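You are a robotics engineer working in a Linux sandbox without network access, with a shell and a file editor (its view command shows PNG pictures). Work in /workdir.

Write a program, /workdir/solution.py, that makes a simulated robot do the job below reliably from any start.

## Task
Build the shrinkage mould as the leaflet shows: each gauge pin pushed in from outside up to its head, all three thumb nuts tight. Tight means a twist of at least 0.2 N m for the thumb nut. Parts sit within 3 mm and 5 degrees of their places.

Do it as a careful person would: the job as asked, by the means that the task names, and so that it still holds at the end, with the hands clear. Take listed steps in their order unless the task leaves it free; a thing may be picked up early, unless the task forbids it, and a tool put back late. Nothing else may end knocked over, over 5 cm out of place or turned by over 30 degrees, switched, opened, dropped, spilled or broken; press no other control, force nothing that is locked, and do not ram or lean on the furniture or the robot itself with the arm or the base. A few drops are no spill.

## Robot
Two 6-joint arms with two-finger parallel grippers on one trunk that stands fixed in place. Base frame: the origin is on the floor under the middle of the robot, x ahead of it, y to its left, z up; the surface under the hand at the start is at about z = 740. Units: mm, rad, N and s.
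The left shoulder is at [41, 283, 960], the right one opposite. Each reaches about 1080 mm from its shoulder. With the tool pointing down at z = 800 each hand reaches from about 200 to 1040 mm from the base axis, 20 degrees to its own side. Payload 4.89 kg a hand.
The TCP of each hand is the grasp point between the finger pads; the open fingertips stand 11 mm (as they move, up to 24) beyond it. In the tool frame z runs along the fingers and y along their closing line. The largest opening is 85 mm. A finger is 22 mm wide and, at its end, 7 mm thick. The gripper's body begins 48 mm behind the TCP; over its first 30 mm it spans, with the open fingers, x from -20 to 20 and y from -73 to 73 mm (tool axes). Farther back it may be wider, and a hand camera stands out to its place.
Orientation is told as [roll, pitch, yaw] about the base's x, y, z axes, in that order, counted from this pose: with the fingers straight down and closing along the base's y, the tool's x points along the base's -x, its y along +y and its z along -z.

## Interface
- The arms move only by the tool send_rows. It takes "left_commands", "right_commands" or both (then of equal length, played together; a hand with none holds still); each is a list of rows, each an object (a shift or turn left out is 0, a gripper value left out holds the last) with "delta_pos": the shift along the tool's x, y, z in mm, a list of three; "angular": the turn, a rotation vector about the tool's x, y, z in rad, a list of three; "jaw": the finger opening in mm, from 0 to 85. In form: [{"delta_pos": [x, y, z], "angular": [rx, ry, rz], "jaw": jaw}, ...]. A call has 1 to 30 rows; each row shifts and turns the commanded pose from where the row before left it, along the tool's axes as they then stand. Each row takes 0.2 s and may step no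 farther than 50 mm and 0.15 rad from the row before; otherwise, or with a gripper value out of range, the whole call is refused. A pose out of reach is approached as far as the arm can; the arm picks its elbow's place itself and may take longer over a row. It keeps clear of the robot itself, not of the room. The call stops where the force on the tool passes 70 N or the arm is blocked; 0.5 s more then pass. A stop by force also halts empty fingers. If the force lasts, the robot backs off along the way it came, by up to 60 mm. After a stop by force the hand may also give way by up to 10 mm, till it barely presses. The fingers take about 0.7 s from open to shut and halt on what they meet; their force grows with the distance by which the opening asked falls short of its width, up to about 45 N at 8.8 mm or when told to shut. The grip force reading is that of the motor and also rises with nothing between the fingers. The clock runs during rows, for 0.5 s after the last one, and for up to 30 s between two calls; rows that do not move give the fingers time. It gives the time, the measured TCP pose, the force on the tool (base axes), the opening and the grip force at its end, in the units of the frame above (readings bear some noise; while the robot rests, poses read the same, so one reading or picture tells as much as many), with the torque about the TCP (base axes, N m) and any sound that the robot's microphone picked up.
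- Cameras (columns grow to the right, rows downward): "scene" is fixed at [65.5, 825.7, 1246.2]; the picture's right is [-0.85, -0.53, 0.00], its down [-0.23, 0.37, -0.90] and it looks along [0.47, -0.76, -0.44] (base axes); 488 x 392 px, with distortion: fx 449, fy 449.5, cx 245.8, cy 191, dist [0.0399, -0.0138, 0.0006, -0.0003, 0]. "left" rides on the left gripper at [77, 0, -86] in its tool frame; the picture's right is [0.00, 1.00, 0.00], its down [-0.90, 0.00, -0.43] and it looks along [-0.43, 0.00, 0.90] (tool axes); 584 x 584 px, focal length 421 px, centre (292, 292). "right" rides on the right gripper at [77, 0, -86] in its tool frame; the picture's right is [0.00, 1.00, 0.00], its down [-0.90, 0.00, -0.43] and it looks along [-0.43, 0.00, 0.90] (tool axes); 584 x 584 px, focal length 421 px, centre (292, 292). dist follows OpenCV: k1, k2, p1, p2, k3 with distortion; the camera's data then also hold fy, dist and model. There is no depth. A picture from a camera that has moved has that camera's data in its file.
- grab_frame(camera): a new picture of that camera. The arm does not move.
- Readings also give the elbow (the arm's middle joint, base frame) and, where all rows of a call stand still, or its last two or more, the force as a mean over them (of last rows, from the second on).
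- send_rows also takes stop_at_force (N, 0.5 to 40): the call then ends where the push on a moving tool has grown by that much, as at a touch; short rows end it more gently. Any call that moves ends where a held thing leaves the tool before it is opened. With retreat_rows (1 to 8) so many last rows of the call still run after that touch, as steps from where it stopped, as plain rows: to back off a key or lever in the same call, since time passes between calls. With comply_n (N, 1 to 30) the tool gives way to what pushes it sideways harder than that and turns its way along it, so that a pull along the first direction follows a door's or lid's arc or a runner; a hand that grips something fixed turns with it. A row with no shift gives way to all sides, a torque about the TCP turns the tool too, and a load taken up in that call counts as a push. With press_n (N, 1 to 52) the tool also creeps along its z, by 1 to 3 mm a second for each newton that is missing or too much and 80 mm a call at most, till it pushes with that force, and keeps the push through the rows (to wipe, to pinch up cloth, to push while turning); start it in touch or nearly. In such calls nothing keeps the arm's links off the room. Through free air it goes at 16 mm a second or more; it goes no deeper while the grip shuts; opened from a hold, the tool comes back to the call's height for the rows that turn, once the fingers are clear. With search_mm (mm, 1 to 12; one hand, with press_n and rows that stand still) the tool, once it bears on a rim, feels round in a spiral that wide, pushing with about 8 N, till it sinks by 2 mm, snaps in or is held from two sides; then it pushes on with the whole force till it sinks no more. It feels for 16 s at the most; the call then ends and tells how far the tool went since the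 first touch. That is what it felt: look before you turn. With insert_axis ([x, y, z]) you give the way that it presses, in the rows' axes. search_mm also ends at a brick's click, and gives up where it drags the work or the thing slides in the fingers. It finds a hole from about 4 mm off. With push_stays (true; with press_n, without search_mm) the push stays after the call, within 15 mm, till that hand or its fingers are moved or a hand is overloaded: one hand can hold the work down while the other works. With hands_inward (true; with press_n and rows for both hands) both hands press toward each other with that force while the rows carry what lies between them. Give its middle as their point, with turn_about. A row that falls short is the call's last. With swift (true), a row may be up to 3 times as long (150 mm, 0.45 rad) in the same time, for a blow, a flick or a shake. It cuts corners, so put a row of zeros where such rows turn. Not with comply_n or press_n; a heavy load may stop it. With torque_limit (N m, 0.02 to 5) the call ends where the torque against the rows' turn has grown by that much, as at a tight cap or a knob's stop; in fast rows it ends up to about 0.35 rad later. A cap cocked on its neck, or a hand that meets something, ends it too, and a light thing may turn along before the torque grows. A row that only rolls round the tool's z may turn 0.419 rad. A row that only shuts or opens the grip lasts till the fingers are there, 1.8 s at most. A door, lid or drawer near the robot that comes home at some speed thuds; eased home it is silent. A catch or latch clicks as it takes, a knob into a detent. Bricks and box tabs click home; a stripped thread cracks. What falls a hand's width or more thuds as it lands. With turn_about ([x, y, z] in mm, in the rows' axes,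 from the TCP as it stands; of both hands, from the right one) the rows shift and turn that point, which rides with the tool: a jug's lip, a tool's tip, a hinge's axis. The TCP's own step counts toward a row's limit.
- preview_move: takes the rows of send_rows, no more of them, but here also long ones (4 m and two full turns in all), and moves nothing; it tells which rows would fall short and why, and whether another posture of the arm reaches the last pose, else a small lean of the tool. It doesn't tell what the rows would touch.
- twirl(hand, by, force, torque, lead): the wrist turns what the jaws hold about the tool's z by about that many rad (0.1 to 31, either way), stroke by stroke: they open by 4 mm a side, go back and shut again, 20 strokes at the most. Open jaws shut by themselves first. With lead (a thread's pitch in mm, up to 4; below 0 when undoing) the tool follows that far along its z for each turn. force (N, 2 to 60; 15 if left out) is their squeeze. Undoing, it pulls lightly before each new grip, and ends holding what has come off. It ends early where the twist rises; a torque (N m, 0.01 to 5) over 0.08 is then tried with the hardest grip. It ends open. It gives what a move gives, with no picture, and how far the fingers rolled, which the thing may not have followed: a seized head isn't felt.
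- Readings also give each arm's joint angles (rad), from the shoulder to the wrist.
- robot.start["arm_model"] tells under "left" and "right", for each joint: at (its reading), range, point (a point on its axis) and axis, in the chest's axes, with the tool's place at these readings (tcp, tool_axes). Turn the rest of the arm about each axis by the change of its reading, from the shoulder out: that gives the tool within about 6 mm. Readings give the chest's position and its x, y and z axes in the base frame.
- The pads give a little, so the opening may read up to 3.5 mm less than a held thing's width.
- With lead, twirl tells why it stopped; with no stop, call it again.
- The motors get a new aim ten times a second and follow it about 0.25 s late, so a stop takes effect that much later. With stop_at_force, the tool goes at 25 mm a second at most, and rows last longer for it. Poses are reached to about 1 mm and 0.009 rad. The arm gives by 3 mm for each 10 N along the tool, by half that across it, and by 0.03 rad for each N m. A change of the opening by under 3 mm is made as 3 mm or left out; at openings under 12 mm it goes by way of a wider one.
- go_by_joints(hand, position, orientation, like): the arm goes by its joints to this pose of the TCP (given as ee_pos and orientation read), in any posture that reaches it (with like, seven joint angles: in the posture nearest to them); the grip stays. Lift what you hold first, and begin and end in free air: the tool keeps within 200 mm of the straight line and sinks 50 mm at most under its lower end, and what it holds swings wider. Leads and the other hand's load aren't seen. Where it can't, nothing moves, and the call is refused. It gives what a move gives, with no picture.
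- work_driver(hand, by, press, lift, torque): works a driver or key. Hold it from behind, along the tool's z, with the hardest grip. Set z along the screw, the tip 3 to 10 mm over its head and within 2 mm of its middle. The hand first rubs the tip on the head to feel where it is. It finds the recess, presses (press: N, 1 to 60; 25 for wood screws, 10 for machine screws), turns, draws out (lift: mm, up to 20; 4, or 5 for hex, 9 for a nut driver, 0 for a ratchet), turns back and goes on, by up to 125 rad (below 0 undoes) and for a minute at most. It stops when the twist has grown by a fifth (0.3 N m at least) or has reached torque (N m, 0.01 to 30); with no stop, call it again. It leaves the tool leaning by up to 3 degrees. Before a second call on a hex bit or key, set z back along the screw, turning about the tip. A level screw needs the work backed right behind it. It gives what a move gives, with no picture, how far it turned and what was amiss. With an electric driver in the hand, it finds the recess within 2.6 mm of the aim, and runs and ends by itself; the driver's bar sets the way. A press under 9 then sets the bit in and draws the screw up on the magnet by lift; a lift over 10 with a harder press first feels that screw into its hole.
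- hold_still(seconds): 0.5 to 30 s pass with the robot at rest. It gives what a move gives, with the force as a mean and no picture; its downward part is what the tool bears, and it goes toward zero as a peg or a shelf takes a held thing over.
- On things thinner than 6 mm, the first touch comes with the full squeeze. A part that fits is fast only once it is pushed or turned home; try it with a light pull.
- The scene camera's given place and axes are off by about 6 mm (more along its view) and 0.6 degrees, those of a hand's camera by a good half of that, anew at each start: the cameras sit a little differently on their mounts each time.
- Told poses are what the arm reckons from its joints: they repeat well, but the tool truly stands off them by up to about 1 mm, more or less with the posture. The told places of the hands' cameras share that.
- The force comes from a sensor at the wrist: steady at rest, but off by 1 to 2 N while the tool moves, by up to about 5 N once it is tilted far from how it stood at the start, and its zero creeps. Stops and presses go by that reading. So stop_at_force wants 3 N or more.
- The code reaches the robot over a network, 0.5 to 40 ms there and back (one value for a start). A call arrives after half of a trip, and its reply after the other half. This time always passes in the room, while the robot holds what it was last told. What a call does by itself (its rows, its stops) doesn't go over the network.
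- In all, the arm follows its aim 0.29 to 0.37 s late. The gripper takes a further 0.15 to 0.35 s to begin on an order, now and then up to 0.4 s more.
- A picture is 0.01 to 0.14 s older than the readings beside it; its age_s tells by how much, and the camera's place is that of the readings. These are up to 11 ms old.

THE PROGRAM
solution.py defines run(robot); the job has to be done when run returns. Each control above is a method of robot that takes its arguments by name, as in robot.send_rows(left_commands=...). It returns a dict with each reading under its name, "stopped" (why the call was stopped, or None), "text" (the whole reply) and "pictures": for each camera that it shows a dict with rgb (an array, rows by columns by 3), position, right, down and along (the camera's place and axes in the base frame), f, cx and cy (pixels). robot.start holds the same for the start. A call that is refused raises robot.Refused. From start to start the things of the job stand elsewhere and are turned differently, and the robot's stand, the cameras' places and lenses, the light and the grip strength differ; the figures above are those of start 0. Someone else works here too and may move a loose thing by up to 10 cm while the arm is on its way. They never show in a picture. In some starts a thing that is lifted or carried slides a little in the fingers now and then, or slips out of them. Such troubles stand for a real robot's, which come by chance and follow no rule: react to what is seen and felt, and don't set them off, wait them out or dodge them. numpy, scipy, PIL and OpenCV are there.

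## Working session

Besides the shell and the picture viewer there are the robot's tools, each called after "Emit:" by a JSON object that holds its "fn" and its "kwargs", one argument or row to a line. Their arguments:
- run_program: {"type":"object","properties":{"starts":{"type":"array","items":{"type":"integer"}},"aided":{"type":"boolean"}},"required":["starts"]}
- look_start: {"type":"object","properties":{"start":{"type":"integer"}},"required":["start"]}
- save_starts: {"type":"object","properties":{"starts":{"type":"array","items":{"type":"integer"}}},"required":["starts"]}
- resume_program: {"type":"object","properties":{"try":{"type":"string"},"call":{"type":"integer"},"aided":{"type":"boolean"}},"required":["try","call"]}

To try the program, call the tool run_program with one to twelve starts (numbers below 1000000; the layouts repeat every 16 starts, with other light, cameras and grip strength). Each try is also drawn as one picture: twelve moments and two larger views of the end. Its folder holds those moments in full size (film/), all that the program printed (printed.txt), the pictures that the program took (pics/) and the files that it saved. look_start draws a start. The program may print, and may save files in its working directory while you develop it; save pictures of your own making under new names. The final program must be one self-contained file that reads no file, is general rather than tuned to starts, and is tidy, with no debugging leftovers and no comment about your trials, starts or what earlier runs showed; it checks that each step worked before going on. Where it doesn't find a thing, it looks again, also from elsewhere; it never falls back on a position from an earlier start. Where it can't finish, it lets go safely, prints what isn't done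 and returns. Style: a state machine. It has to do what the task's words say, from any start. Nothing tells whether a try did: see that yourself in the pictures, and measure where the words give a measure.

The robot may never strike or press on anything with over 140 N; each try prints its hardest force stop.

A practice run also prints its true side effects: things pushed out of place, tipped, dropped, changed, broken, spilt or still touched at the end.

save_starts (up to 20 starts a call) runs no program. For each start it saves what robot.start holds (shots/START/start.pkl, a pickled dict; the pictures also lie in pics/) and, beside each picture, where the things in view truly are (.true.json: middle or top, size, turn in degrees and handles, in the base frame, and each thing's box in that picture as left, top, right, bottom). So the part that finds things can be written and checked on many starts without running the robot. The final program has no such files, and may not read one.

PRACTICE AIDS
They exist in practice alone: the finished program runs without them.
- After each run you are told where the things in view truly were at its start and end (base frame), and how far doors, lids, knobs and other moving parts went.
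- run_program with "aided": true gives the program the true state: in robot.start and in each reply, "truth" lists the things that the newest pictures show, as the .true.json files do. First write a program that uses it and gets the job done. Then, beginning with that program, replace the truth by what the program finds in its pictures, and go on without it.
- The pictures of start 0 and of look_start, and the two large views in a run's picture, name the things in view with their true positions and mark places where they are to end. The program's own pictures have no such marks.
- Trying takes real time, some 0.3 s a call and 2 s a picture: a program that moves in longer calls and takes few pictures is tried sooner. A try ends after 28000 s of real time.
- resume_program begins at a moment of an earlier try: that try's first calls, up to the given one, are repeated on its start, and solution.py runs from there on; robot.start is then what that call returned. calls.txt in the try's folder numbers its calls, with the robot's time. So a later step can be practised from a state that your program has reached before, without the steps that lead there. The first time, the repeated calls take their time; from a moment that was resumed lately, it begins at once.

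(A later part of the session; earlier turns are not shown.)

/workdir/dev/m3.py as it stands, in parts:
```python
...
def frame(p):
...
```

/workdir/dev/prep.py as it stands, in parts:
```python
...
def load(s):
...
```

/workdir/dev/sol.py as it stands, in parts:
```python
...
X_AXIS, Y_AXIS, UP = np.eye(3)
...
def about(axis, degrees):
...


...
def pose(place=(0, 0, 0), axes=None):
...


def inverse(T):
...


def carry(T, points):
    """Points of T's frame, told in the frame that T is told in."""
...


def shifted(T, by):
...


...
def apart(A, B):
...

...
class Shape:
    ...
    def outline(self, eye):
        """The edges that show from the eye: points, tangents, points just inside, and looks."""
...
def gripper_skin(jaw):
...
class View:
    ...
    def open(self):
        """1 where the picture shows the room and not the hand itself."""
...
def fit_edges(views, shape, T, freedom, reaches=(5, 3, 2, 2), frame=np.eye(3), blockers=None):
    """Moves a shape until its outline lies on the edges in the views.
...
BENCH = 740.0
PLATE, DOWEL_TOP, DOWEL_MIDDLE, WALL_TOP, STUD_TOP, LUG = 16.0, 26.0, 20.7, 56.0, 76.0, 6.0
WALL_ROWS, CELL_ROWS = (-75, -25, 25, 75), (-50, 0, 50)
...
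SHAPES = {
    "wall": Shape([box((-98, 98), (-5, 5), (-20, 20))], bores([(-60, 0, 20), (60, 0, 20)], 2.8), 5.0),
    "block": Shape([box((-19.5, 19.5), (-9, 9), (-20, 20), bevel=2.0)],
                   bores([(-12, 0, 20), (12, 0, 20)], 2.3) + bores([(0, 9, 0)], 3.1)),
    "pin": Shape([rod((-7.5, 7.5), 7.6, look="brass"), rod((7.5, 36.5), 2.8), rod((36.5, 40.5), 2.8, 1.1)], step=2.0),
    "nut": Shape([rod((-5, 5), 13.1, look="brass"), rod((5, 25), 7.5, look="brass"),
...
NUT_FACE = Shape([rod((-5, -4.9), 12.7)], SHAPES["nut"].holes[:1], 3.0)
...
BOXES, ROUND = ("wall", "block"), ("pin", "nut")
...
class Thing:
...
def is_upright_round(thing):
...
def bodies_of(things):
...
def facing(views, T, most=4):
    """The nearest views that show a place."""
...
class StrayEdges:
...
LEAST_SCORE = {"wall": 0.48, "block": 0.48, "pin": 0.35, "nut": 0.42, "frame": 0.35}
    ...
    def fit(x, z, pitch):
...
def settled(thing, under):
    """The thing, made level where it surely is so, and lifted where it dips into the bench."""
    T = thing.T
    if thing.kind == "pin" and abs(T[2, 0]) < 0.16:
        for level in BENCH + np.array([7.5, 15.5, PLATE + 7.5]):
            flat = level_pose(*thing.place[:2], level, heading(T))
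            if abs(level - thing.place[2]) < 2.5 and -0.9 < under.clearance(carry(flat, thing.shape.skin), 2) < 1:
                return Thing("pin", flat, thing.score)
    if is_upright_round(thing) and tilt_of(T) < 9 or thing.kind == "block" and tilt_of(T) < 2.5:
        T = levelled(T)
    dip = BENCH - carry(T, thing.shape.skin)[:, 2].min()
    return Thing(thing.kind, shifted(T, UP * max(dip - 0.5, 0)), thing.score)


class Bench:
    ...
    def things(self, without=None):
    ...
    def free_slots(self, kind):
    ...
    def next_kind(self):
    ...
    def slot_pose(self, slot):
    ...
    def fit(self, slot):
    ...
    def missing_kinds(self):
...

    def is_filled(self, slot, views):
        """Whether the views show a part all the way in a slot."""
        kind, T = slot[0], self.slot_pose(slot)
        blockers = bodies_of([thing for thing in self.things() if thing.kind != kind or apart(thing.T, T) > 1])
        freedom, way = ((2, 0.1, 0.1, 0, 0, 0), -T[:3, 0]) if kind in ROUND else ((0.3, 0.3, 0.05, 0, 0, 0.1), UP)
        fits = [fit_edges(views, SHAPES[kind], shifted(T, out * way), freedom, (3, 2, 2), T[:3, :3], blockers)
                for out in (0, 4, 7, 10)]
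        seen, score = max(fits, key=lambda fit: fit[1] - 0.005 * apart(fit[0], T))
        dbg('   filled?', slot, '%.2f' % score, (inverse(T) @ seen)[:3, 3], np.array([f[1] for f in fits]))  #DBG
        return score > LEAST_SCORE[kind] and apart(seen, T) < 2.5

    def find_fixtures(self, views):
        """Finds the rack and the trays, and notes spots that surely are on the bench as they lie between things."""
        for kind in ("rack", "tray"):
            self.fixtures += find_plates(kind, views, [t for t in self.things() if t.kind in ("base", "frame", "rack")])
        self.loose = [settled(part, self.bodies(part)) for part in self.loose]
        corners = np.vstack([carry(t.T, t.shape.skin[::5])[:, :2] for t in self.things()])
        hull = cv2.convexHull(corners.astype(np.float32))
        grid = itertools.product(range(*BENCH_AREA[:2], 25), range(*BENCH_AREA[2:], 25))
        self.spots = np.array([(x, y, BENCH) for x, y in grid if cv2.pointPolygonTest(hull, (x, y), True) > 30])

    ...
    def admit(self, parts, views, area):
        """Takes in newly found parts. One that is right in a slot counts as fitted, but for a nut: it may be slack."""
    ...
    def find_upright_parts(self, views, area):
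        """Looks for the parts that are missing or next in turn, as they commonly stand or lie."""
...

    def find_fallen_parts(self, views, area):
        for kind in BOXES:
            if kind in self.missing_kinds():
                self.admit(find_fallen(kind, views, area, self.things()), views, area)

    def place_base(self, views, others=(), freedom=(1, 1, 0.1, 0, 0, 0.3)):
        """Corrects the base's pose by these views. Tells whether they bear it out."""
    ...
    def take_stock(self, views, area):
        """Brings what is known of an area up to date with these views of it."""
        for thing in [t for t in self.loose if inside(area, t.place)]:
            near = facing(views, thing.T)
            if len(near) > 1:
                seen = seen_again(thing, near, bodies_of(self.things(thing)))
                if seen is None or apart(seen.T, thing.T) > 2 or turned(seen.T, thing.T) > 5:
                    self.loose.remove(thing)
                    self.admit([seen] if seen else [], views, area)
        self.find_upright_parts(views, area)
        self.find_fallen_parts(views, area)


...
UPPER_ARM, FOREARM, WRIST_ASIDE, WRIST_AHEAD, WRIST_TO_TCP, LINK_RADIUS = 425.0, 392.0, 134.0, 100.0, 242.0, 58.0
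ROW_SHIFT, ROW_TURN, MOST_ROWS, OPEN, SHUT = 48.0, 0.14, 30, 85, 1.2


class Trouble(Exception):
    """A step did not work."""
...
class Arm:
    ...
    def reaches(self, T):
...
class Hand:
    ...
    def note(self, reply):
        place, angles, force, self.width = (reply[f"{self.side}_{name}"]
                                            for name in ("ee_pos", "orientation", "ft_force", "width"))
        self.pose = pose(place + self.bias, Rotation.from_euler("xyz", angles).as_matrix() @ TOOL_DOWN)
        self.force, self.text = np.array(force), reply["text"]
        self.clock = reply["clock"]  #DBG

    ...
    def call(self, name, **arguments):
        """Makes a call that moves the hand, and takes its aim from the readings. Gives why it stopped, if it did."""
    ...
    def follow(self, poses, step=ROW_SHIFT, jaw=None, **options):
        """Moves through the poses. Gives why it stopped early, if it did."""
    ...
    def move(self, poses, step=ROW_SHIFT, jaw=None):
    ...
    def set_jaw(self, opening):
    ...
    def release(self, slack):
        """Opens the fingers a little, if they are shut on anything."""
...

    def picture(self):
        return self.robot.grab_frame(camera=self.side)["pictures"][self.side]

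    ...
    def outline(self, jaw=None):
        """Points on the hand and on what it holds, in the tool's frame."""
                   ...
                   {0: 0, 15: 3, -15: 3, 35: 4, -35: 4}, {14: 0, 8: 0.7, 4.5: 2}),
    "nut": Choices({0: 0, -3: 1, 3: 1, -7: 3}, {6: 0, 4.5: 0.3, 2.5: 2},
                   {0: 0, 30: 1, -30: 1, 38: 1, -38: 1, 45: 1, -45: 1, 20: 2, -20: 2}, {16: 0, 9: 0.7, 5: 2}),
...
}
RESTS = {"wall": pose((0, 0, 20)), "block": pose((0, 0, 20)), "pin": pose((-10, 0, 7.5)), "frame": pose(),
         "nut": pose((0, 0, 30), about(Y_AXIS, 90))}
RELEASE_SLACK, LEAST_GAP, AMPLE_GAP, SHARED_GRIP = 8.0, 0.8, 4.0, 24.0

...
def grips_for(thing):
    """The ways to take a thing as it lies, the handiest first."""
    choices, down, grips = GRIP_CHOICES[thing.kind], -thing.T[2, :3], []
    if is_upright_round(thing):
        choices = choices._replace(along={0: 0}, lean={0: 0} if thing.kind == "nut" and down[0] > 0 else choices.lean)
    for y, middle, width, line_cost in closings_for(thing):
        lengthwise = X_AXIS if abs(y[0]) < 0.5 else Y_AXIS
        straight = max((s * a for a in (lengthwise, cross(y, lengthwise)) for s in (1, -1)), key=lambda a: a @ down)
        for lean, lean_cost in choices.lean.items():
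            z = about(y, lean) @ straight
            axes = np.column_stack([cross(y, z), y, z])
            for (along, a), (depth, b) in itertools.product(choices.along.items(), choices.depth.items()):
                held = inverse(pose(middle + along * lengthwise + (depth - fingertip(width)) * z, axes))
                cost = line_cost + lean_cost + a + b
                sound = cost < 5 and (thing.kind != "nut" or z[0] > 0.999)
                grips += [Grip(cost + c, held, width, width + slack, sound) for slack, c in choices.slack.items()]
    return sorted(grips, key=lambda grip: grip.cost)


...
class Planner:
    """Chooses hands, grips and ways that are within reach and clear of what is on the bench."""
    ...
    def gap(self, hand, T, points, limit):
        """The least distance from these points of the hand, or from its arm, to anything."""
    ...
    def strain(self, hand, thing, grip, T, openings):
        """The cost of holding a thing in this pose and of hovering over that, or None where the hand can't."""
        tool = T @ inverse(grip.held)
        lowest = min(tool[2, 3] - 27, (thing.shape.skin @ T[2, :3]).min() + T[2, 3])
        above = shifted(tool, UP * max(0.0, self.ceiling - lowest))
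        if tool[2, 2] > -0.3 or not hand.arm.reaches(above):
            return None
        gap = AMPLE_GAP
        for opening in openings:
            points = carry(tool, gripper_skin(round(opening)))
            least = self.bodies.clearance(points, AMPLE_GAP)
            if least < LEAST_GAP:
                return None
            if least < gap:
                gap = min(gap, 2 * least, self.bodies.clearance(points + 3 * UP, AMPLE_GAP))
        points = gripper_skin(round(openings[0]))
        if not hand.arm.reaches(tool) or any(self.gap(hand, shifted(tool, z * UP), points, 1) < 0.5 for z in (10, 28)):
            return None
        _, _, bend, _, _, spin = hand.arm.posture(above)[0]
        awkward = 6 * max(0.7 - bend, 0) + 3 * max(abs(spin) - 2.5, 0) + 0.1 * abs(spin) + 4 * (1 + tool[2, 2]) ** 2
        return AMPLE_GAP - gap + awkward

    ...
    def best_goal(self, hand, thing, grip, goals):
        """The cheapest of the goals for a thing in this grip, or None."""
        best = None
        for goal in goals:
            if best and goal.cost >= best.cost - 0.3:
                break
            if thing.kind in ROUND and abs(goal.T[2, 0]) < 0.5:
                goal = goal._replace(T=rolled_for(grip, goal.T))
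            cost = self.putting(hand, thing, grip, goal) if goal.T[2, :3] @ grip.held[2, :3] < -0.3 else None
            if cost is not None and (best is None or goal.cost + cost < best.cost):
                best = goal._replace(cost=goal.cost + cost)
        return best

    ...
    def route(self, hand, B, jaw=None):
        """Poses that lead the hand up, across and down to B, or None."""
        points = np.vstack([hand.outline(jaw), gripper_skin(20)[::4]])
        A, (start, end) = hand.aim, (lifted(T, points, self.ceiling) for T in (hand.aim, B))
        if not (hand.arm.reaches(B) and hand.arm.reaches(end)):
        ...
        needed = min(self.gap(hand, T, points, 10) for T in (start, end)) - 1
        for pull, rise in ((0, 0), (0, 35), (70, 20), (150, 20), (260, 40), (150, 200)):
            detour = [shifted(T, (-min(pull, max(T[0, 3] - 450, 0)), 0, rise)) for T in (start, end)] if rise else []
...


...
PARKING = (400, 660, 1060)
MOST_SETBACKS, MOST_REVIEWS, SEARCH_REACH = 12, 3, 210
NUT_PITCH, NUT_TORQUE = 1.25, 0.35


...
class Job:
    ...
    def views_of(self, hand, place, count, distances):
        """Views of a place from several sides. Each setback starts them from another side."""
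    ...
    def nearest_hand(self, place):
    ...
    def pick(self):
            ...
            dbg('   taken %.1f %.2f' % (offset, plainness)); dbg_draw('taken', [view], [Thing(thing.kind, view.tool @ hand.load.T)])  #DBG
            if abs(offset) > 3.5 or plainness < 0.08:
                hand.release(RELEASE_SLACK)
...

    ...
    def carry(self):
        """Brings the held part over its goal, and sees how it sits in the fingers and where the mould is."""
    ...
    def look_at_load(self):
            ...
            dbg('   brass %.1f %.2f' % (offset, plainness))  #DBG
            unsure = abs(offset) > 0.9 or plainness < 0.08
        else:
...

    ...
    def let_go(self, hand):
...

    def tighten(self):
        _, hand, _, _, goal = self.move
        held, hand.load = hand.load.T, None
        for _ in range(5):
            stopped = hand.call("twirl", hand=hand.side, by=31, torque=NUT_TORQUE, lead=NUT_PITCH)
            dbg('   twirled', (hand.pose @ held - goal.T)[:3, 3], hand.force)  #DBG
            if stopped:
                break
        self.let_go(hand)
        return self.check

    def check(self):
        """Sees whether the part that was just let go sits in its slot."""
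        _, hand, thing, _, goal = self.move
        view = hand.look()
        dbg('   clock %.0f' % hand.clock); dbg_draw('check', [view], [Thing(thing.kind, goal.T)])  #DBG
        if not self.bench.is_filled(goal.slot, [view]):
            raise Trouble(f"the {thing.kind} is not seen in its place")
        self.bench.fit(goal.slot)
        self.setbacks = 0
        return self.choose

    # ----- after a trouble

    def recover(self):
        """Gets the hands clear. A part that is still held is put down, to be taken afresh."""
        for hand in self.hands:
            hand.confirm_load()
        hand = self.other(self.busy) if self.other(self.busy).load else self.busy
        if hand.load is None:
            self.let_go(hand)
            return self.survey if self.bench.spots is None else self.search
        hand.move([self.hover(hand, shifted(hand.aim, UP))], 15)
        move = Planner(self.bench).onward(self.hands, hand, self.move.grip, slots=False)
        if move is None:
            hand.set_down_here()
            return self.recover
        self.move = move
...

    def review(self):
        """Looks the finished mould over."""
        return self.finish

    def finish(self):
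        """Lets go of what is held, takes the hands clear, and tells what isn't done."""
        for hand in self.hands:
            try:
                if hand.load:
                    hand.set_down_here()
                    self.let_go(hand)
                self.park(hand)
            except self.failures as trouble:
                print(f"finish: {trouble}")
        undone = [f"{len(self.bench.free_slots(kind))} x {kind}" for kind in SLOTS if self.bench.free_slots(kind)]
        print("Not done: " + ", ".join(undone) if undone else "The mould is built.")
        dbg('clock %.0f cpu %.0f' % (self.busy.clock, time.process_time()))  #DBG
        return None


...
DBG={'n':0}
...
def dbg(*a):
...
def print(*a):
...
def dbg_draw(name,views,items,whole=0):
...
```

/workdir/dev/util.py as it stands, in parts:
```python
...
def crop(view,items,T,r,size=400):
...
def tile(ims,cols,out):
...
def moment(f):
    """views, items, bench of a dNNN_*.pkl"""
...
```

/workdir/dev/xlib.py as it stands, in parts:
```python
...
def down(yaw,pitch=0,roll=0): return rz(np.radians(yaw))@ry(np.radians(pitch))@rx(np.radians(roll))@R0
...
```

```bash
cd /workdir && cat > /tmp/t.py <<'E'
import sys; sys.path.insert(0,'dev')
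from util import *
for s in (1,2,3,6,7,9):
    for f in sorted(glob.glob('runs/009_start%d/d*_check.pkl'%s)):
        views,items,b=moment(f); t=items[0]
        if t.kind!='nut': continue
        T=t.T; o=[]
        for shape in (NUT_FACE,SHAPES['nut']):
            fits=[fit_edges(views,shape,shifted(T,out*UP),(0.7,0.7,3,0,0,0),(4,3,2)) for out in (0,4,8,12)]
            o.append(' '.join('%.2f/%.1f'%(sc,(F-T)[2,3]) for F,sc in fits)+str((fits[0][0]-T)[:2,3]))
        print(s,f[-14:-10],' | '.join(o))
    f=sorted(glob.glob('runs/009_start%d/d*_search.pkl'%s))
    if f and s in(2,6,7):
        views,items,b=moment(f[-1])
        for i in range(3):
            T=b.slot_pose(('nut',i)); near=facing(views,T)
            fits=[fit_edges(near,NUT_FACE,shifted(T,out*UP),(0.7,0.7,3,0,0,0),(4,3,2)) for out in (0,4,8,12)]
            print('   search',i,len(near),('nut',i) in b.fitted,' '.join('%.2f/%.1f'%(sc,(F-T)[2,3]) for F,sc in fits))
E
python3 /tmp/t.py
```

```text
1 d072 0.98/0.2 0.98/0.3 0.20/8.3 0.14/12.7[-0.05 -0.96] | 0.71/1.6 0.72/1.8 0.25/8.2 0.22/11.5[-0.47  0.03]
1 d082 0.85/0.3 0.84/0.6 0.08/9.8 0.09/12.4[ 0.45 -0.75] | 0.73/1.4 0.75/1.6 0.38/5.9 0.35/10.9[-0.4  -0.39]
1 d092 0.89/-0.6 0.88/-0.4 0.16/8.0 0.09/10.7[0.32 0.41] | 0.62/0.3 0.63/0.6 0.23/8.4 0.20/12.9[-0.27 -0.05]
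2 d078 0.98/0.2 0.97/0.3 0.13/7.4 0.06/11.4[-0.28 -1.17] | 0.68/0.9 0.67/0.9 0.32/5.4 0.28/10.9[-0.59 -0.15]
   search 0 4 False 0.81/1.4 0.81/1.5 0.12/8.8 0.06/13.2
   search 1 0 False 0.00/0.0 0.00/4.0 0.00/8.0 0.00/12.0
   search 2 0 False 0.00/0.0 0.00/4.0 0.00/8.0 0.00/12.0
3 d074 0.81/1.1 0.81/1.2 0.25/4.3 0.10/12.2[-0.41 -0.19] | 0.61/0.4 0.57/1.7 0.27/7.9 0.23/11.8[-0.45  0.08]
3 d081 0.69/2.4 0.85/1.3 0.22/5.8 0.16/12.7[0.19 0.01] | 0.68/2.1 0.69/2.5 0.27/7.2 0.17/13.5[0.06 0.08]
6 d089 0.99/-0.8 0.99/-0.7 0.06/10.1 0.07/12.5[ 0.21 -0.22] | 0.65/-0.7 0.28/2.5 0.16/8.9 0.16/9.9[-0.22  0.05]
6 d111 0.97/0.1 0.17/4.2 0.10/7.6 0.12/13.2[-0.56  0.08] | 0.47/0.2 0.48/0.4 0.13/7.9 0.08/12.0[-0.28  0.28]
   search 0 3 True 0.72/-0.6 0.27/3.1 0.31/9.1 0.33/9.7
   search 1 4 False 0.79/0.5 0.35/3.6 0.38/7.5 0.39/12.0
   search 2 4 False 0.17/-0.2 0.20/3.8 0.18/7.4 0.16/11.7
7 d072 0.98/0.6 0.97/0.7 0.20/8.6 0.16/11.2[ 0.52 -0.89] | 0.71/2.4 0.72/2.6 0.34/5.6 0.19/12.4[0.19 0.45]
7 d079 0.94/-0.7 0.92/-0.1 0.26/3.2 0.10/13.9[-0.02 -0.36] | 0.66/-0.4 0.64/0.3 0.27/9.0 0.23/12.1[-0.26  0.04]
7 d086 0.89/0.0 0.90/0.3 0.18/7.6 0.18/14.0[-0.22 -1.12] | 0.72/0.8 0.71/1.1 0.31/9.4 0.32/10.6[-0.89 -0.58]
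7 d092 0.93/-0.1 0.91/0.1 0.16/5.4 0.10/11.6[ 0.15 -1.04] | 0.59/-0.2 0.57/0.0 0.29/8.5 0.27/12.6[-0.16 -0.75]
7 d096 0.89/-0.0 0.89/0.2 0.15/6.6 0.07/12.9[ 0.26 -0.87] | 0.59/-0.3 0.58/0.3 0.26/8.8 0.26/12.7[ 0.1  -0.76]
   search 0 1 True 0.21/-0.6 0.21/2.2 0.00/8.0 0.00/12.0
   search 1 4 True 0.86/2.1 0.86/2.1 0.86/2.1 0.81/2.2
   search 2 4 False 0.88/1.5 0.88/1.5 0.88/1.5 0.26/13.5
9 d074 0.98/0.4 0.98/0.5 0.19/8.0 0.18/11.6[ 0.93 -0.56] | 0.75/2.7 0.77/2.9 0.34/5.7 0.21/11.7[-0.65 -0.47]
9 d081 0.96/0.5 0.94/0.7 0.27/7.5 0.29/11.2[ 1.2  -0.13] | 0.77/2.3 0.78/2.7 0.36/7.1 0.26/12.3[ 0.19 -0.66]
9 d088 0.96/0.2 0.94/0.4 0.23/8.5 0.15/12.1[ 1.21 -0.91] | 0.78/1.8 0.78/2.1 0.36/7.4 0.22/12.2[ 0.17 -0.22]
```

```bash
cd /workdir && cat > dev/ed.py <<'E'
def sub(f,a,b):
    f='/workdir/src/'+f; s=open(f).read(); assert s.count(a)==1,(f,a,s.count(a)); open(f,'w').write(s.replace(a,b))
def between(f,a,z,b):
    f='/workdir/src/'+f; s=open(f).read(); assert s.count(a)==1,(f,a,s.count(a)); i=s.index(a); j=s.index(z,i); open(f,'w').write(s[:i]+b+s[j:])
E
python3 - <<'E'
import sys; sys.path.insert(0,'dev')
from ed import *
sub('40_parts.py','PLATE, DOWEL_TOP, DOWEL_MIDDLE, WALL_TOP, STUD_TOP, LUG = 16.0, 26.0, 20.7, 56.0, 76.0, 6.0','PLATE, DOWEL_TOP, DOWEL_MIDDLE, WALL_TOP, STUD_TOP, FRAME_TOP, LUG = 16.0, 26.0, 20.7, 56.0, 76.0, 84.0, 6.0')
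between('55_bench.py','    def is_filled(self','    def find_fixtures','''    def seen_at_slot(self, slot, views):
        """The part that the views show in a slot, or nearly in. None if they show none."""
        kind, T = slot[0], self.slot_pose(slot)
        blockers = bodies_of([thing for thing in self.things() if thing.kind != kind or apart(thing.T, T) > 1])
        shape, least = (NUT_FACE, 0.55) if kind == "nut" else (SHAPES[kind], LEAST_SCORE[kind])
        freedom = {"nut": (3, 0.7, 0.7, 0, 0, 0), "pin": (2, 0.1, 0.1, 0, 0, 0)}.get(kind, (0.3, 0.3, 0.05, 0, 0, 0.1))
        way = -T[:3, 0] if kind in ROUND else UP
        fits = [fit_edges(views, shape, shifted(T, out * way), freedom, (3, 2, 2), T[:3, :3], blockers)
                for out in (0, 3.5, 7, 10, 14)]
        seen, score = max(fits, key=lambda fit: fit[1] - 0.005 * apart(fit[0], T))
        dbg('   filled?', slot, '%.2f' % score, (inverse(T) @ seen)[:3, 3], np.array([f[1] for f in fits]))  #DBG
        return Thing(kind, seen, score) if score > least else None

    def is_filled(self, slot, views):
        """Whether the views show a part all the way in a slot."""
        seen = self.seen_at_slot(slot, views)
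        return seen is not None and apart(seen.T, self.slot_pose(slot)) < (3.2 if seen.kind == "nut" else 2.5)

''')
sub('55_bench.py','''    def find_fallen_parts(self''','''    def find_parts_in_slots(self, views, area):
        kind = self.next_kind()
        for slot in self.free_slots(kind) if kind else ():
            seen = kind in self.missing_kinds() and self.seen_at_slot(slot, facing(views, self.slot_pose(slot)))
            self.admit([seen] if seen else [], views, area)

    def find_fallen_parts(self''')
sub('55_bench.py','''        self.find_upright_parts(views, area)
        self.find_fallen_parts''','''        self.find_upright_parts(views, area)
        self.find_parts_in_slots(views, area)
        self.find_fallen_parts''')
sub('55_bench.py','''    dip = BENCH - carry(T, thing.shape.skin)[:, 2].min()
    return Thing(thing.kind, shifted(T, UP * max(dip - 0.5, 0)), thing.score)''','''    dip = BENCH - carry(T, thing.shape.skin)[:, 2].min()
    rise = dip if is_upright_round(thing) and dip > -2.5 else max(dip - 0.5, 0)
    return Thing(thing.kind, shifted(T, rise * UP), thing.score)''')
# planner
sub('70_planning.py','{6: 0, 4.5: 0.3, 2.5: 2},','{11: 0, 6: 0.5, 4.5: 0.8, 2.5: 2.5},')
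sub('70_planning.py','''RESTS = {''','''STANDING_NUT_LEANS = {0: 0, 9: 3, -9: 3, 17: 3.8, -17: 3.8}
RESTS = {''')
sub('70_planning.py','''    if is_upright_round(thing):
        choices = choices._replace(along={0: 0}, lean={0: 0} if thing.kind == "nut" and down[0] > 0 else choices.lean)
''','''    standing_nut = thing.kind == "nut" and down[0] > 0.9
    if is_upright_round(thing):
        choices = choices._replace(along={0: 0}, lean=STANDING_NUT_LEANS if standing_nut else choices.lean)
''')
sub('70_planning.py','(thing.kind != "nut" or z[0] > 0.999)','(thing.kind != "nut" or standing_nut)')
sub('70_planning.py','''        awkward = 6 * max(0.7 - bend, 0) + 3 * max(abs(spin) - 2.5, 0) + 0.1 * abs(spin) + 4 * (1 + tool[2, 2]) ** 2
        return AMPLE_GAP - gap + awkward''','''        awkward = 6 * max(0.7 - bend, bend - 2.15, 0) + 3 * max(abs(spin) - 2.5, 0) + 0.1 * abs(spin)
        return AMPLE_GAP - gap + awkward + 4 * (1 + tool[2, 2]) ** 2''')
sub('70_planning.py','''            if cost is not None and (best is None or goal.cost + cost < best.cost):
                best = goal._replace(cost=goal.cost + cost)''','''            if cost is not None and (best is None or goal.cost + cost < best.cost):
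                if hand.load is None or self.route(hand, goal.T @ inverse(grip.held)):
                    best = goal._replace(cost=goal.cost + cost)''')
sub('70_planning.py','((0, 0), (0, 35), (70, 20), (150, 20), (260, 40), (150, 200))','((0, 0), (0, 35), (70, 20), (-70, 30), (150, 20), (260, 40), (150, 200))')
# job
sub('80_job.py','MOST_SETBACKS, MOST_REVIEWS, SEARCH_REACH = 12, 3, 210','MOST_SETBACKS, MOST_REVIEWS, MOST_TURNINGS, SEARCH_REACH = 20, 3, 9, 210')
sub('80_job.py','if abs(offset) > 3.5 or plainness < 0.08:','if abs(offset) > 3.5 or plainness < (0.15 if grip.sound else 0.03):')
sub('80_job.py','unsure = abs(offset) > 0.9 or plainness < 0.08','unsure = abs(offset) > 1.1 or plainness < 0.15')
between('80_job.py','    def tighten(self):','    def check(self)','''    def tighten(self):
        """Turns the nut down until its twist is there, with the fingertips kept above the frame."""
        hand = self.move.hand
        held = hand.load.T  #DBG
        hand.load, upright = None, hand.aim[2, 2] < -0.999
        for _ in range(MOST_TURNINGS):
            rise = BENCH + FRAME_TOP + (5.5 if upright else 2.0) - carry(hand.aim, hand.outline())[:, 2].min()
            if rise > (3.0 if hand.gripping else 0.5):
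                hand.release(RELEASE_SLACK)
                hand.move([shifted(hand.aim, rise * UP)])
            tight = hand.twirl() if upright else self.turn_leaning(hand, self.move.goal.T[:3, 3])
            dbg('   twirled', (hand.pose @ held - self.move.goal.T)[:3, 3], hand.force, 'rise %.1f' % rise)  #DBG
            if tight:
                self.let_go(hand)
                return self.check
        raise Trouble("the nut does not get tight")

    def turn_leaning(self, hand, stud):
        """Some strokes round a stud that the hand reaches only when it leans. Tells whether the nut got tight."""
        planner, points, middle = Planner(self.bench), gripper_skin(round(self.move.grip.opening)), hand.aim

        def arc(angles):
            poses = (pose(stud + UP * NUT_PITCH * a / 360, about(UP, a)) @ pose(-stud) @ middle for a in angles)
            return list(itertools.takewhile(lambda T: hand.arm.reaches(T) and planner.gap(hand, T, points, 1) > 0, poses))

        back, on = arc(range(0, 75, 7)), arc(range(0, -75, -7))
        dbg('   arcs', len(back), len(on))  #DBG
        if len(back + on) < 6:
            raise Trouble("the hand can't turn the nut")
        for stroke in [on] + [back[::-1] + on[1:]] * (150 // len(back + on)):
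            if hand.turn_nut(stroke, self.move.grip.width):
                return True
            hand.move(on[::-1] + back[1:])
        hand.move(back[::-1])
        return False

''')
sub('80_job.py','NUT_PITCH, NUT_TORQUE = 1.25, 0.35\n','')
sub('60_arms.py','''ROW_SHIFT, ROW_TURN, MOST_ROWS, OPEN, SHUT = 48.0, 0.14, 30, 85, 1.2
''','''ROW_SHIFT, ROW_TURN, MOST_ROWS, OPEN, SHUT, RELEASE_SLACK = 48.0, 0.14, 30, 85, 1.2, 8.0
NUT_PITCH, NUT_TORQUE = 1.25, 0.35
''')
sub('70_planning.py','RELEASE_SLACK, LEAST_GAP, AMPLE_GAP, SHARED_GRIP = 8.0, 0.8, 4.0, 24.0','LEAST_GAP, AMPLE_GAP, SHARED_GRIP = 0.8, 4.0, 24.0')
sub('60_arms.py','''    def picture(self):''','''    def twirl(self):
        """Has the wrist turn a nut on for a while, and ends open. Tells whether the nut's twist is there."""
        stopped = self.call("twirl", hand=self.side, by=31, torque=NUT_TORQUE, lead=NUT_PITCH)
        self.gripping = False
        if stopped and "torque" not in stopped:
            raise Trouble(f"the nut could not be turned on: {stopped}")
        return bool(stopped)

    def turn_nut(self, poses, width):
        """One stroke through the poses with a light grip, which ends open. Tells whether the nut's twist is there."""
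        self.set_jaw(width - 3)
        self.gripping = True
        stopped = self.follow(poses[1:], torque_limit=NUT_TORQUE)
        dbg('   stroke', stopped, self.force, self.moment, self.width)  #DBG
        self.release(RELEASE_SLACK)
        return bool(stopped)

    def picture(self):''')
sub('60_arms.py','''        self.clock = reply["clock"]  #DBG''','''        self.clock, self.moment = reply["clock"], np.array(reply[f"{self.side}_moment"])  #DBG''')
between('80_job.py','    def review(self):','    def finish(self)','''    def review(self):
        """Looks at all pins and nuts once more. One that is out of its place is taken up again."""
        self.reviews, views = self.reviews + 1, []
        if self.reviews > MOST_REVIEWS:
            return self.finish
        for place in carry(self.bench.base, [(x, 0, WALL_TOP) for x in (-105, 105)]):
            views += self.views_of(self.nearest_hand(place), place, 4, (240, 300, 360))
        self.bench.place_base(views)
        dbg_draw('review', views[::2], [self.bench], 1)  #DBG
        for slot in [slot for slot in self.bench.fitted if slot[0] in ROUND]:
            if not self.bench.is_filled(slot, facing(views, self.bench.slot_pose(slot))):
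                del self.bench.fitted[slot]
                self.trouble_spot = self.bench.slot_pose(slot)[:3, 3]
                raise Trouble(f"a {slot[0]} is no longer seen in its place")
        return self.finish

''')
E
dev/build.sh; cat > /tmp/t.py <<'E'
import sys; sys.path.insert(0,'dev')
from util import *
import sol
sol.dbg=lambda *a:rec.append(a)
res={}
for f in sorted(glob.glob('runs/00[89]_start*/d*_search.pkl')):
    views,items,b=moment(f); k=b.next_kind()
    for slot in b.free_slots(k):
        rec=[]; near=facing(views,b.slot_pose(slot))
        if near: b.seen_at_slot(slot,near); res.setdefault(k,[]).append(rec[0][2])
for f in sorted(glob.glob('runs/009_start*/d*_check.pkl')):
    views,items,b=moment(f); k=b.next_kind()
    for slot in b.free_slots(k):
        rec=[]; near=facing(views,b.slot_pose(slot)); own=apart(b.slot_pose(slot),items[0].T)<3
        if own: b.seen_at_slot(slot,near); res.setdefault(k+' own',[]).append(rec[0][2]+'/%.1f'%np.linalg.norm(rec[0][3]))
for k,v in res.items(): print(k,' '.join(sorted(v)))
E
python3 /tmp/t.py
```

```text
(no output)
```

```bash
cd /workdir && sed -i 's/for k,v in res.items(): print(/import builtins\nfor k,v in res.items(): builtins.print(/' /tmp/t.py && python3 /tmp/t.py
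```

```text
pin 0.12 0.12 0.14 0.16 0.45 0.47 0.47 0.47 0.54 0.62 0.63
nut 0.00 0.00 0.14 0.17 0.19 0.22 0.77 0.79 0.79 0.81 0.86 0.86 0.88 0.89 0.91 0.91
wall 0.03 0.04 0.05 0.05
block 0.20 0.22 0.25 0.26 0.26 0.26
wall own 0.82/0.4 0.84/0.2 0.85/0.2 0.86/0.3 0.87/0.1 0.87/0.5 0.87/0.6 0.88/0.2 0.89/0.3 0.89/0.4 0.90/0.3 0.90/0.4 0.90/0.4 0.90/0.6 0.90/0.7 0.91/0.2 0.92/0.1 0.92/0.3 0.93/0.1 0.93/0.3 0.93/0.4 0.95/0.2 0.96/0.1 0.96/0.2
block own 0.58/0.1 0.58/0.1 0.62/0.5 0.63/0.2 0.63/0.3 0.66/0.0 0.67/0.1 0.67/0.2 0.67/0.2 0.67/0.3 0.67/0.4 0.67/0.4 0.67/0.5 0.68/0.3 0.68/0.3 0.69/0.1 0.69/0.4 0.70/0.2 0.70/0.2 0.71/0.2 0.71/0.2 0.71/0.3 0.71/0.4 0.72/0.1 0.74/0.1 0.74/0.3 0.74/0.4 0.75/0.3 0.76/0.1 0.76/0.2 0.76/0.2 0.77/0.0 0.78/0.2 0.80/0.3 0.81/0.1 0.83/0.2
pin own 0.40/0.0 0.42/0.8 0.43/0.6 0.44/0.5 0.45/0.7 0.45/1.1 0.45/2.7 0.47/0.5 0.48/0.3 0.49/0.2 0.49/0.6 0.49/0.6 0.50/0.3 0.51/1.1 0.52/0.5 0.54/0.1 0.55/0.3 0.55/0.8 0.56/0.5 0.56/0.6 0.57/0.9 0.57/1.4 0.58/0.6 0.58/0.7 0.58/1.1 0.58/1.2 0.58/1.8 0.59/1.5 0.59/2.1 0.60/1.7 0.60/1.8 0.61/0.7 0.62/1.5 0.65/0.7 0.67/1.5 0.75/1.5
frame own 0.69/0.5 0.73/0.6 0.74/0.1 0.77/0.3 0.77/0.9 0.78/0.4
nut own 0.80/1.3 0.85/1.5 0.89/0.9 0.90/0.8 0.90/1.1 0.91/0.9 0.93/0.8 0.93/1.1 0.95/1.3 0.96/1.5 0.97/0.6 0.97/1.2 0.98/1.0 0.98/1.2 0.98/1.2 0.99/0.9
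```

```bash
cd /workdir && cat > /tmp/t.py <<'E'
import sys; sys.path.insert(0,'dev')
from util import *
import sol,builtins
sol.dbg=lambda *a:rec.append(a)
ims=[]
for f in sorted(glob.glob('runs/00[89]_start*/d*_search.pkl')):
    views,items,b=moment(f); k=b.next_kind()
    for slot in b.free_slots(k) if k=='pin' else ():
        rec=[]; near=facing(views,b.slot_pose(slot))
        if near:
            s=b.seen_at_slot(slot,near); builtins.print(f,slot,len(near),*rec[0][2:])
            if s and len(ims)<4: ims.append(crop(near[0],[(s.shape,s.T)],s.T,50,400))
L=[]
for f in sorted(glob.glob('runs/009_start*/d*_check.pkl')):
    views,items,b=moment(f); k=b.next_kind()
    for slot in b.free_slots(k) if k=='pin' else ():
        rec=[]; own=apart(b.slot_pose(slot),items[0].T)<3
        if own: s=b.seen_at_slot(slot,views); L.append((s.score-0.1*apart(s.T,b.slot_pose(slot)),f,rec[0][2:],crop(views[0],[(s.shape,b.slot_pose(slot))],s.T@pose((12,0,0)),40,400)))
L.sort(key=lambda l:l[0])
for l in L[:5]: builtins.print(l[1],*l[2]); ims.append(l[3])
tile(ims,3,'/tmp/b.png')
E
python3 /tmp/t.py
```

```text
runs/009_start2/d040_search.pkl ('pin', 0) 2 0.47 [-11.05   0.01   0.  ] [0.39 0.3  0.33 0.47 0.46]
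runs/009_start2/d040_search.pkl ('pin', 1) 2 0.63 [-10.97  -0.01   0.  ] [0.36 0.32 0.39 0.63 0.21]
runs/009_start2/d040_search.pkl ('pin', 2) 1 0.62 [-10.57   0.01   0.01] [0.36 0.43 0.59 0.62 0.62]
runs/009_start2/d040_search.pkl ('pin', 4) 4 0.14 [-10.74  -0.     0.  ] [0.02 0.09 0.09 0.14 0.1 ]
runs/009_start2/d040_search.pkl ('pin', 5) 4 0.16 [-10.17  -0.    -0.  ] [0.05 0.11 0.13 0.16 0.1 ]
runs/009_start6/d055_search.pkl ('pin', 1) 2 0.47 [-10.06  -0.02   0.  ] [0.32 0.29 0.38 0.47 0.24]
runs/009_start6/d055_search.pkl ('pin', 2) 2 0.47 [-10.65  -0.01   0.  ] [0.38 0.27 0.35 0.47 0.15]
runs/009_start6/d055_search.pkl ('pin', 5) 4 0.12 [-9.89 -0.01  0.  ] [0.05 0.08 0.11 0.12 0.09]
runs/009_start6/d058_search.pkl ('pin', 1) 1 0.54 [-3.76 -0.   -0.  ] [0.35 0.54 0.49 0.5  0.46]
runs/009_start6/d058_search.pkl ('pin', 2) 1 0.45 [-6.31 -0.   -0.01] [0.36 0.35 0.45 0.46 0.29]
runs/009_start6/d058_search.pkl ('pin', 5) 4 0.12 [-0.33 -0.    0.  ] [0.12 0.12 0.13 0.12 0.08]
runs/009_start9/d035_check.pkl 0.45 [-2.72 -0.01 -0.  ] [0.42 0.45 0.26 0.32 0.23]
runs/009_start1/d060_check.pkl 0.42 [-0.76  0.01  0.  ] [0.42 0.31 0.27 0.32 0.23]
runs/009_start9/d055_check.pkl 0.45 [-1.05 -0.01  0.  ] [0.45 0.34 0.29 0.31 0.24]
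runs/009_start3/d064_check.pkl 0.43 [-0.58 -0.01  0.  ] [0.43 0.4  0.14 0.13 0.19]
runs/009_start3/d057_check.pkl 0.59 [-2.15  0.02  0.  ] [0.58 0.59 0.2  0.2  0.26]
```

View /tmp/b.png

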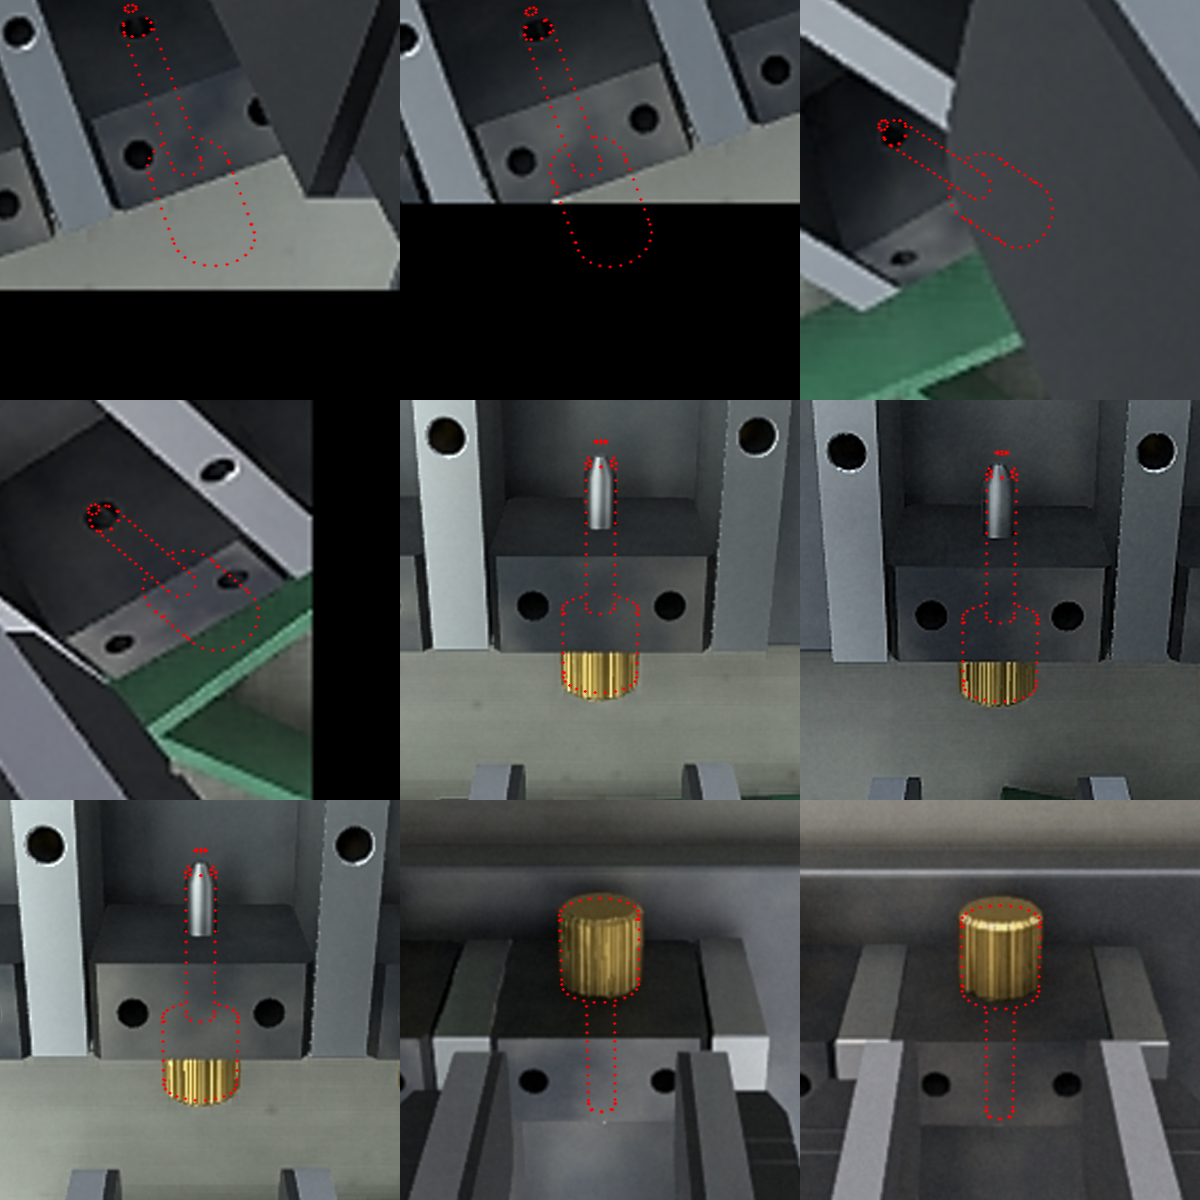

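```bash
cd /workdir && ls runs/009_start9 | grep -v "^d[0-9]\|^state" ; for s in 9 3 1; do grep -A7 "^\[push_home" runs/009_start$s/log.txt | grep "rest\|filled\|call" | sed 's/stopped in row.*tool got//; s/|.*//' | cut -c1-130 | paste - - - - - | awk '{print}' | sed 's/  */ /g' | cut -c1-260; done; grep "MOVE.*pin" runs/009_start9/log.txt | awk 'NR%2==0' | cut -c1-140
```

```text
calls.txt
film
film.png
log.txt
pics
printed.txt
solution.py
 rest [ 3.18 -38.46 0.31] [-0.8 0. -0.1]	 rest [ 0.04 -0.21 -0.52] [-1.9 8.3 -0.7]	 rest [ 0.04 -0.21 -0.52] [-1.9 8.3 -0.7]	 filled? ('pin', 5) 0.42 [-1.42 -0. 0. ] [0.42 0.35 0.26 0.32]	 rest [-4.26 39.09 0.14] [-0.7 -0.4 -0.2]
 rest [-0.62 -0.32 0.28] [-1.3 -5. 1.3]	 rest [-0.62 -0.32 0.28] [-1.3 -5. 1.3]	 filled? ('pin', 0) 0.49 [-0.21 -0.02 0. ] [0.49 0.33 0.27 0.4 ]	 rest [-3.75 39.29 -0.27] [-0.9 -0.4 0.4]	 rest [-0.29 0.04 0. ] [-0.8 -7.5 1.8]
 rest [-0.29 0.04 0. ] [-0.8 -7.5 1.8]	 filled? ('pin', 1) 0.52 [-0.51 0.01 -0. ] [0.52 0.36 0.32 0.4 ]	 rest [-3.65 38.76 0.21] [-0.5 -0.4 0.9]	 rest [-0.31 0.08 0.77] [ 0.7 -8.9 2.1]	 rest [-0.31 0.08 0.77] [ 0.7 -8.9 2.1]
 filled? ('pin', 2) 0.54 [ 0.11 0.02 -0. ] [0.54 0.3 0.32 0.37]	 rest [ 2.88 -39.02 -0.97] [-1. -0.3 0.7]	 rest [-0.03 -0.24 -0.67] [-1.5 6.1 -0.8]	 rest [-0.03 -0.24 -0.67] [-1.5 6.1 -0.8]	 filled? ('pin', 4) 0.45 [-1.05 -0.01 0. ] [0.45 0.32 0.29 0.31]
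 rest [ 3.26 -38.65 -0.09] [-0.5 -0.3 0.9]	 rest [-0.23 0.23 0.34] [-0.5 7.9 1.9]	 rest [-0.23 0.23 0.34] [-0.5 7.9 1.9]	 filled? ('pin', 3) 0.51 [-1.08 -0.02 0. ] [0.51 0.27 0.19 0.18]	
 rest [ 1.42 -39.14 -0.09] [-0.7 0.6 0. ]	 rest [-0.24 0.23 -0.61] [-1.6 7.7 0.7]	 rest [-0.24 0.23 -0.61] [-1.6 7.7 0.7]	 filled? ('pin', 5) 0.48 [-0.31 0.01 -0. ] [0.48 0.11 0.18 0.17]	 rest [-2.24 38.74 0.11] [0. 1.2 0.3]
 rest [-0.56 0.51 -0.12] [ -0.5 -10. 0.8]	 rest [-0.56 0.51 -0.12] [ -0.5 -10. 0.8]	 filled? ('pin', 0) 0.50 [-0.3 -0. 0. ] [0.5 0.28 0.32 0.38]	 rest [-1.35 38.87 0.42] [0. 0.8 0.5]	 rest [-0.12 0.68 0.12] [ -0.6 -10. 1.8]
 rest [-0.12 0.68 0.12] [ -0.6 -10. 1.8]	 filled? ('pin', 1) 0.47 [-0.48 0.02 -0. ] [0.47 0.29 0.32 0.33]	 rest [ 2.65 -38.5 -0.49] [0. 0.8 0.4]	 rest [ 0.43 0.54 -0.46] [-2.3 8.6 0.9]	 rest [ 0.43 0.54 -0.46] [-2.3 8.6 0.9]
 filled? ('pin', 4) 0.56 [-0.53 0.04 -0. ] [0.56 0.54 0.19 0.19]	 rest [-2.49 39.08 -0.35] [0.4 0.5 0.1]	 rest [-0.18 -0.25 -0.13] [-0.7 -6.8 1. ]	 rest [-0.18 -0.25 -0.13] [-0.7 -6.8 1. ]	 filled? ('pin', 2) 0.59 [-2.17 0.02 0. ] [0.58 0.59 0.2 0.2 ]
 rest [ 1.91 -38.53 0.08] [ 0.2 -0.6 0.4]	 rest [-0.23 -0.12 -0.28] [-3.4 8.3 1.3]	 rest [-0.23 -0.12 -0.28] [-3.4 8.3 1.3]	 filled? ('pin', 3) 0.43 [-0.58 -0.01 0. ] [0.43 0.4 0.14 0.13]	
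 rest [ 0.53 -39.52 0.49] [0.3 0.7 0.2]	 rest [-0.74 0.56 -0.34] [-2. 5. 0.6]	 rest [-0.74 0.56 -0.34] [-2. 5. 0.6]	 filled? ('pin', 5) 0.40 [0.02 0.01 0. ] [0.4 0.28 0.28 0.24]	 rest [ 1.74 -39.16 -0.15] [-0.3 0.9 -0.2]
 rest [ 1.14 -0.39 0.01] [ 0.3 7.5 -0.2]	 rest [ 1.14 -0.39 0.01] [ 0.3 7.5 -0.2]	 filled? ('pin', 4) 0.49 [-0.62 -0.03 0. ] [0.49 0.34 0.35 0.36]	 rest [-1.67 39.02 -0.21] [0.2 0.7 0.2]	 rest [ 0.06 -0.67 0.04] [ 0.1 -6. 0.4]
 rest [ 0.06 -0.67 0.04] [ 0.1 -6. 0.4]	 filled? ('pin', 2) 0.57 [-1.4 0.01 -0. ] [0.57 0.5 0.23 0.25]	 rest [-1.6 39.75 0.35] [0. 0.8 0.2]	 rest [-0.19 -0.21 0.25] [-0.1 -4.5 0.1]	 rest [-0.19 -0.21 0.25] [-0.1 -4.5 0.1]
 filled? ('pin', 1) 0.60 [-1.66 0.02 0. ] [0.6 0.23 0.22 0.21]	 rest [-1.25 39.14 0.35] [0.1 0.6 0.4]	 rest [-0.55 0.48 0.35] [-0.3 -6.7 0.4]	 rest [-0.55 0.48 0.35] [-0.3 -6.7 0.4]	 filled? ('pin', 0) 0.59 [-1.47 0.01 -0. ] [0.59 0.25 0.19 0.22]
 rest [ 0.75 -39.13 0.07] [ 1.1 -0.3 0. ]	 rest [-0.55 0.02 -0.08] [-1.6 5.2 1. ]	 rest [-0.55 0.02 -0.08] [-1.6 5.2 1. ]	 filled? ('pin', 3) 0.42 [-0.76 0.01 0. ] [0.42 0.28 0.27 0.32]	
   MOVE right pin at [496. 122. 748.] -> ('pin', 5) cost 1.3 grip 0.0 open 29 held [ 6.5  0.  19.3] lean 0/0 cpu 44
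   MOVE right pin at [ 689. -120.  748.] -> ('pin', 0) cost 1.4 grip 0.0 open 29 held [ 6.5  0.  19.3] lean 0/0 cpu 45
   MOVE right pin at [ 459. -408.  756.] -> ('pin', 1) cost 1.4 grip 0.0 open 29 held [ 6.5  0.  19.3] lean 0/0 cpu 47
   MOVE right pin at [515.  70. 748.] -> ('pin', 2) cost 1.4 grip 0.0 open 29 held [ 6.5  0.  19.3] lean 0/0 cpu 49
   MOVE right pin at [454. 157. 748.] -> ('pin', 4) cost 8.1 grip 4.0 open 20 held [ 6.5  0.  21. ] lean 0/0 cpu 52
   MOVE right pin at [426. 310. 748.] -> [475.  55. 748.] cost 6.2 grip 4.2 open 23 held [ 9.  0. 21.] lean 7/0 cpu 54
   MOVE left pin at [476.  56. 748.] -> ('pin', 3) cost 1.3 grip 0.0 open 29 held [-6.5  0.  19.3] lean 0/0 cpu 55
```

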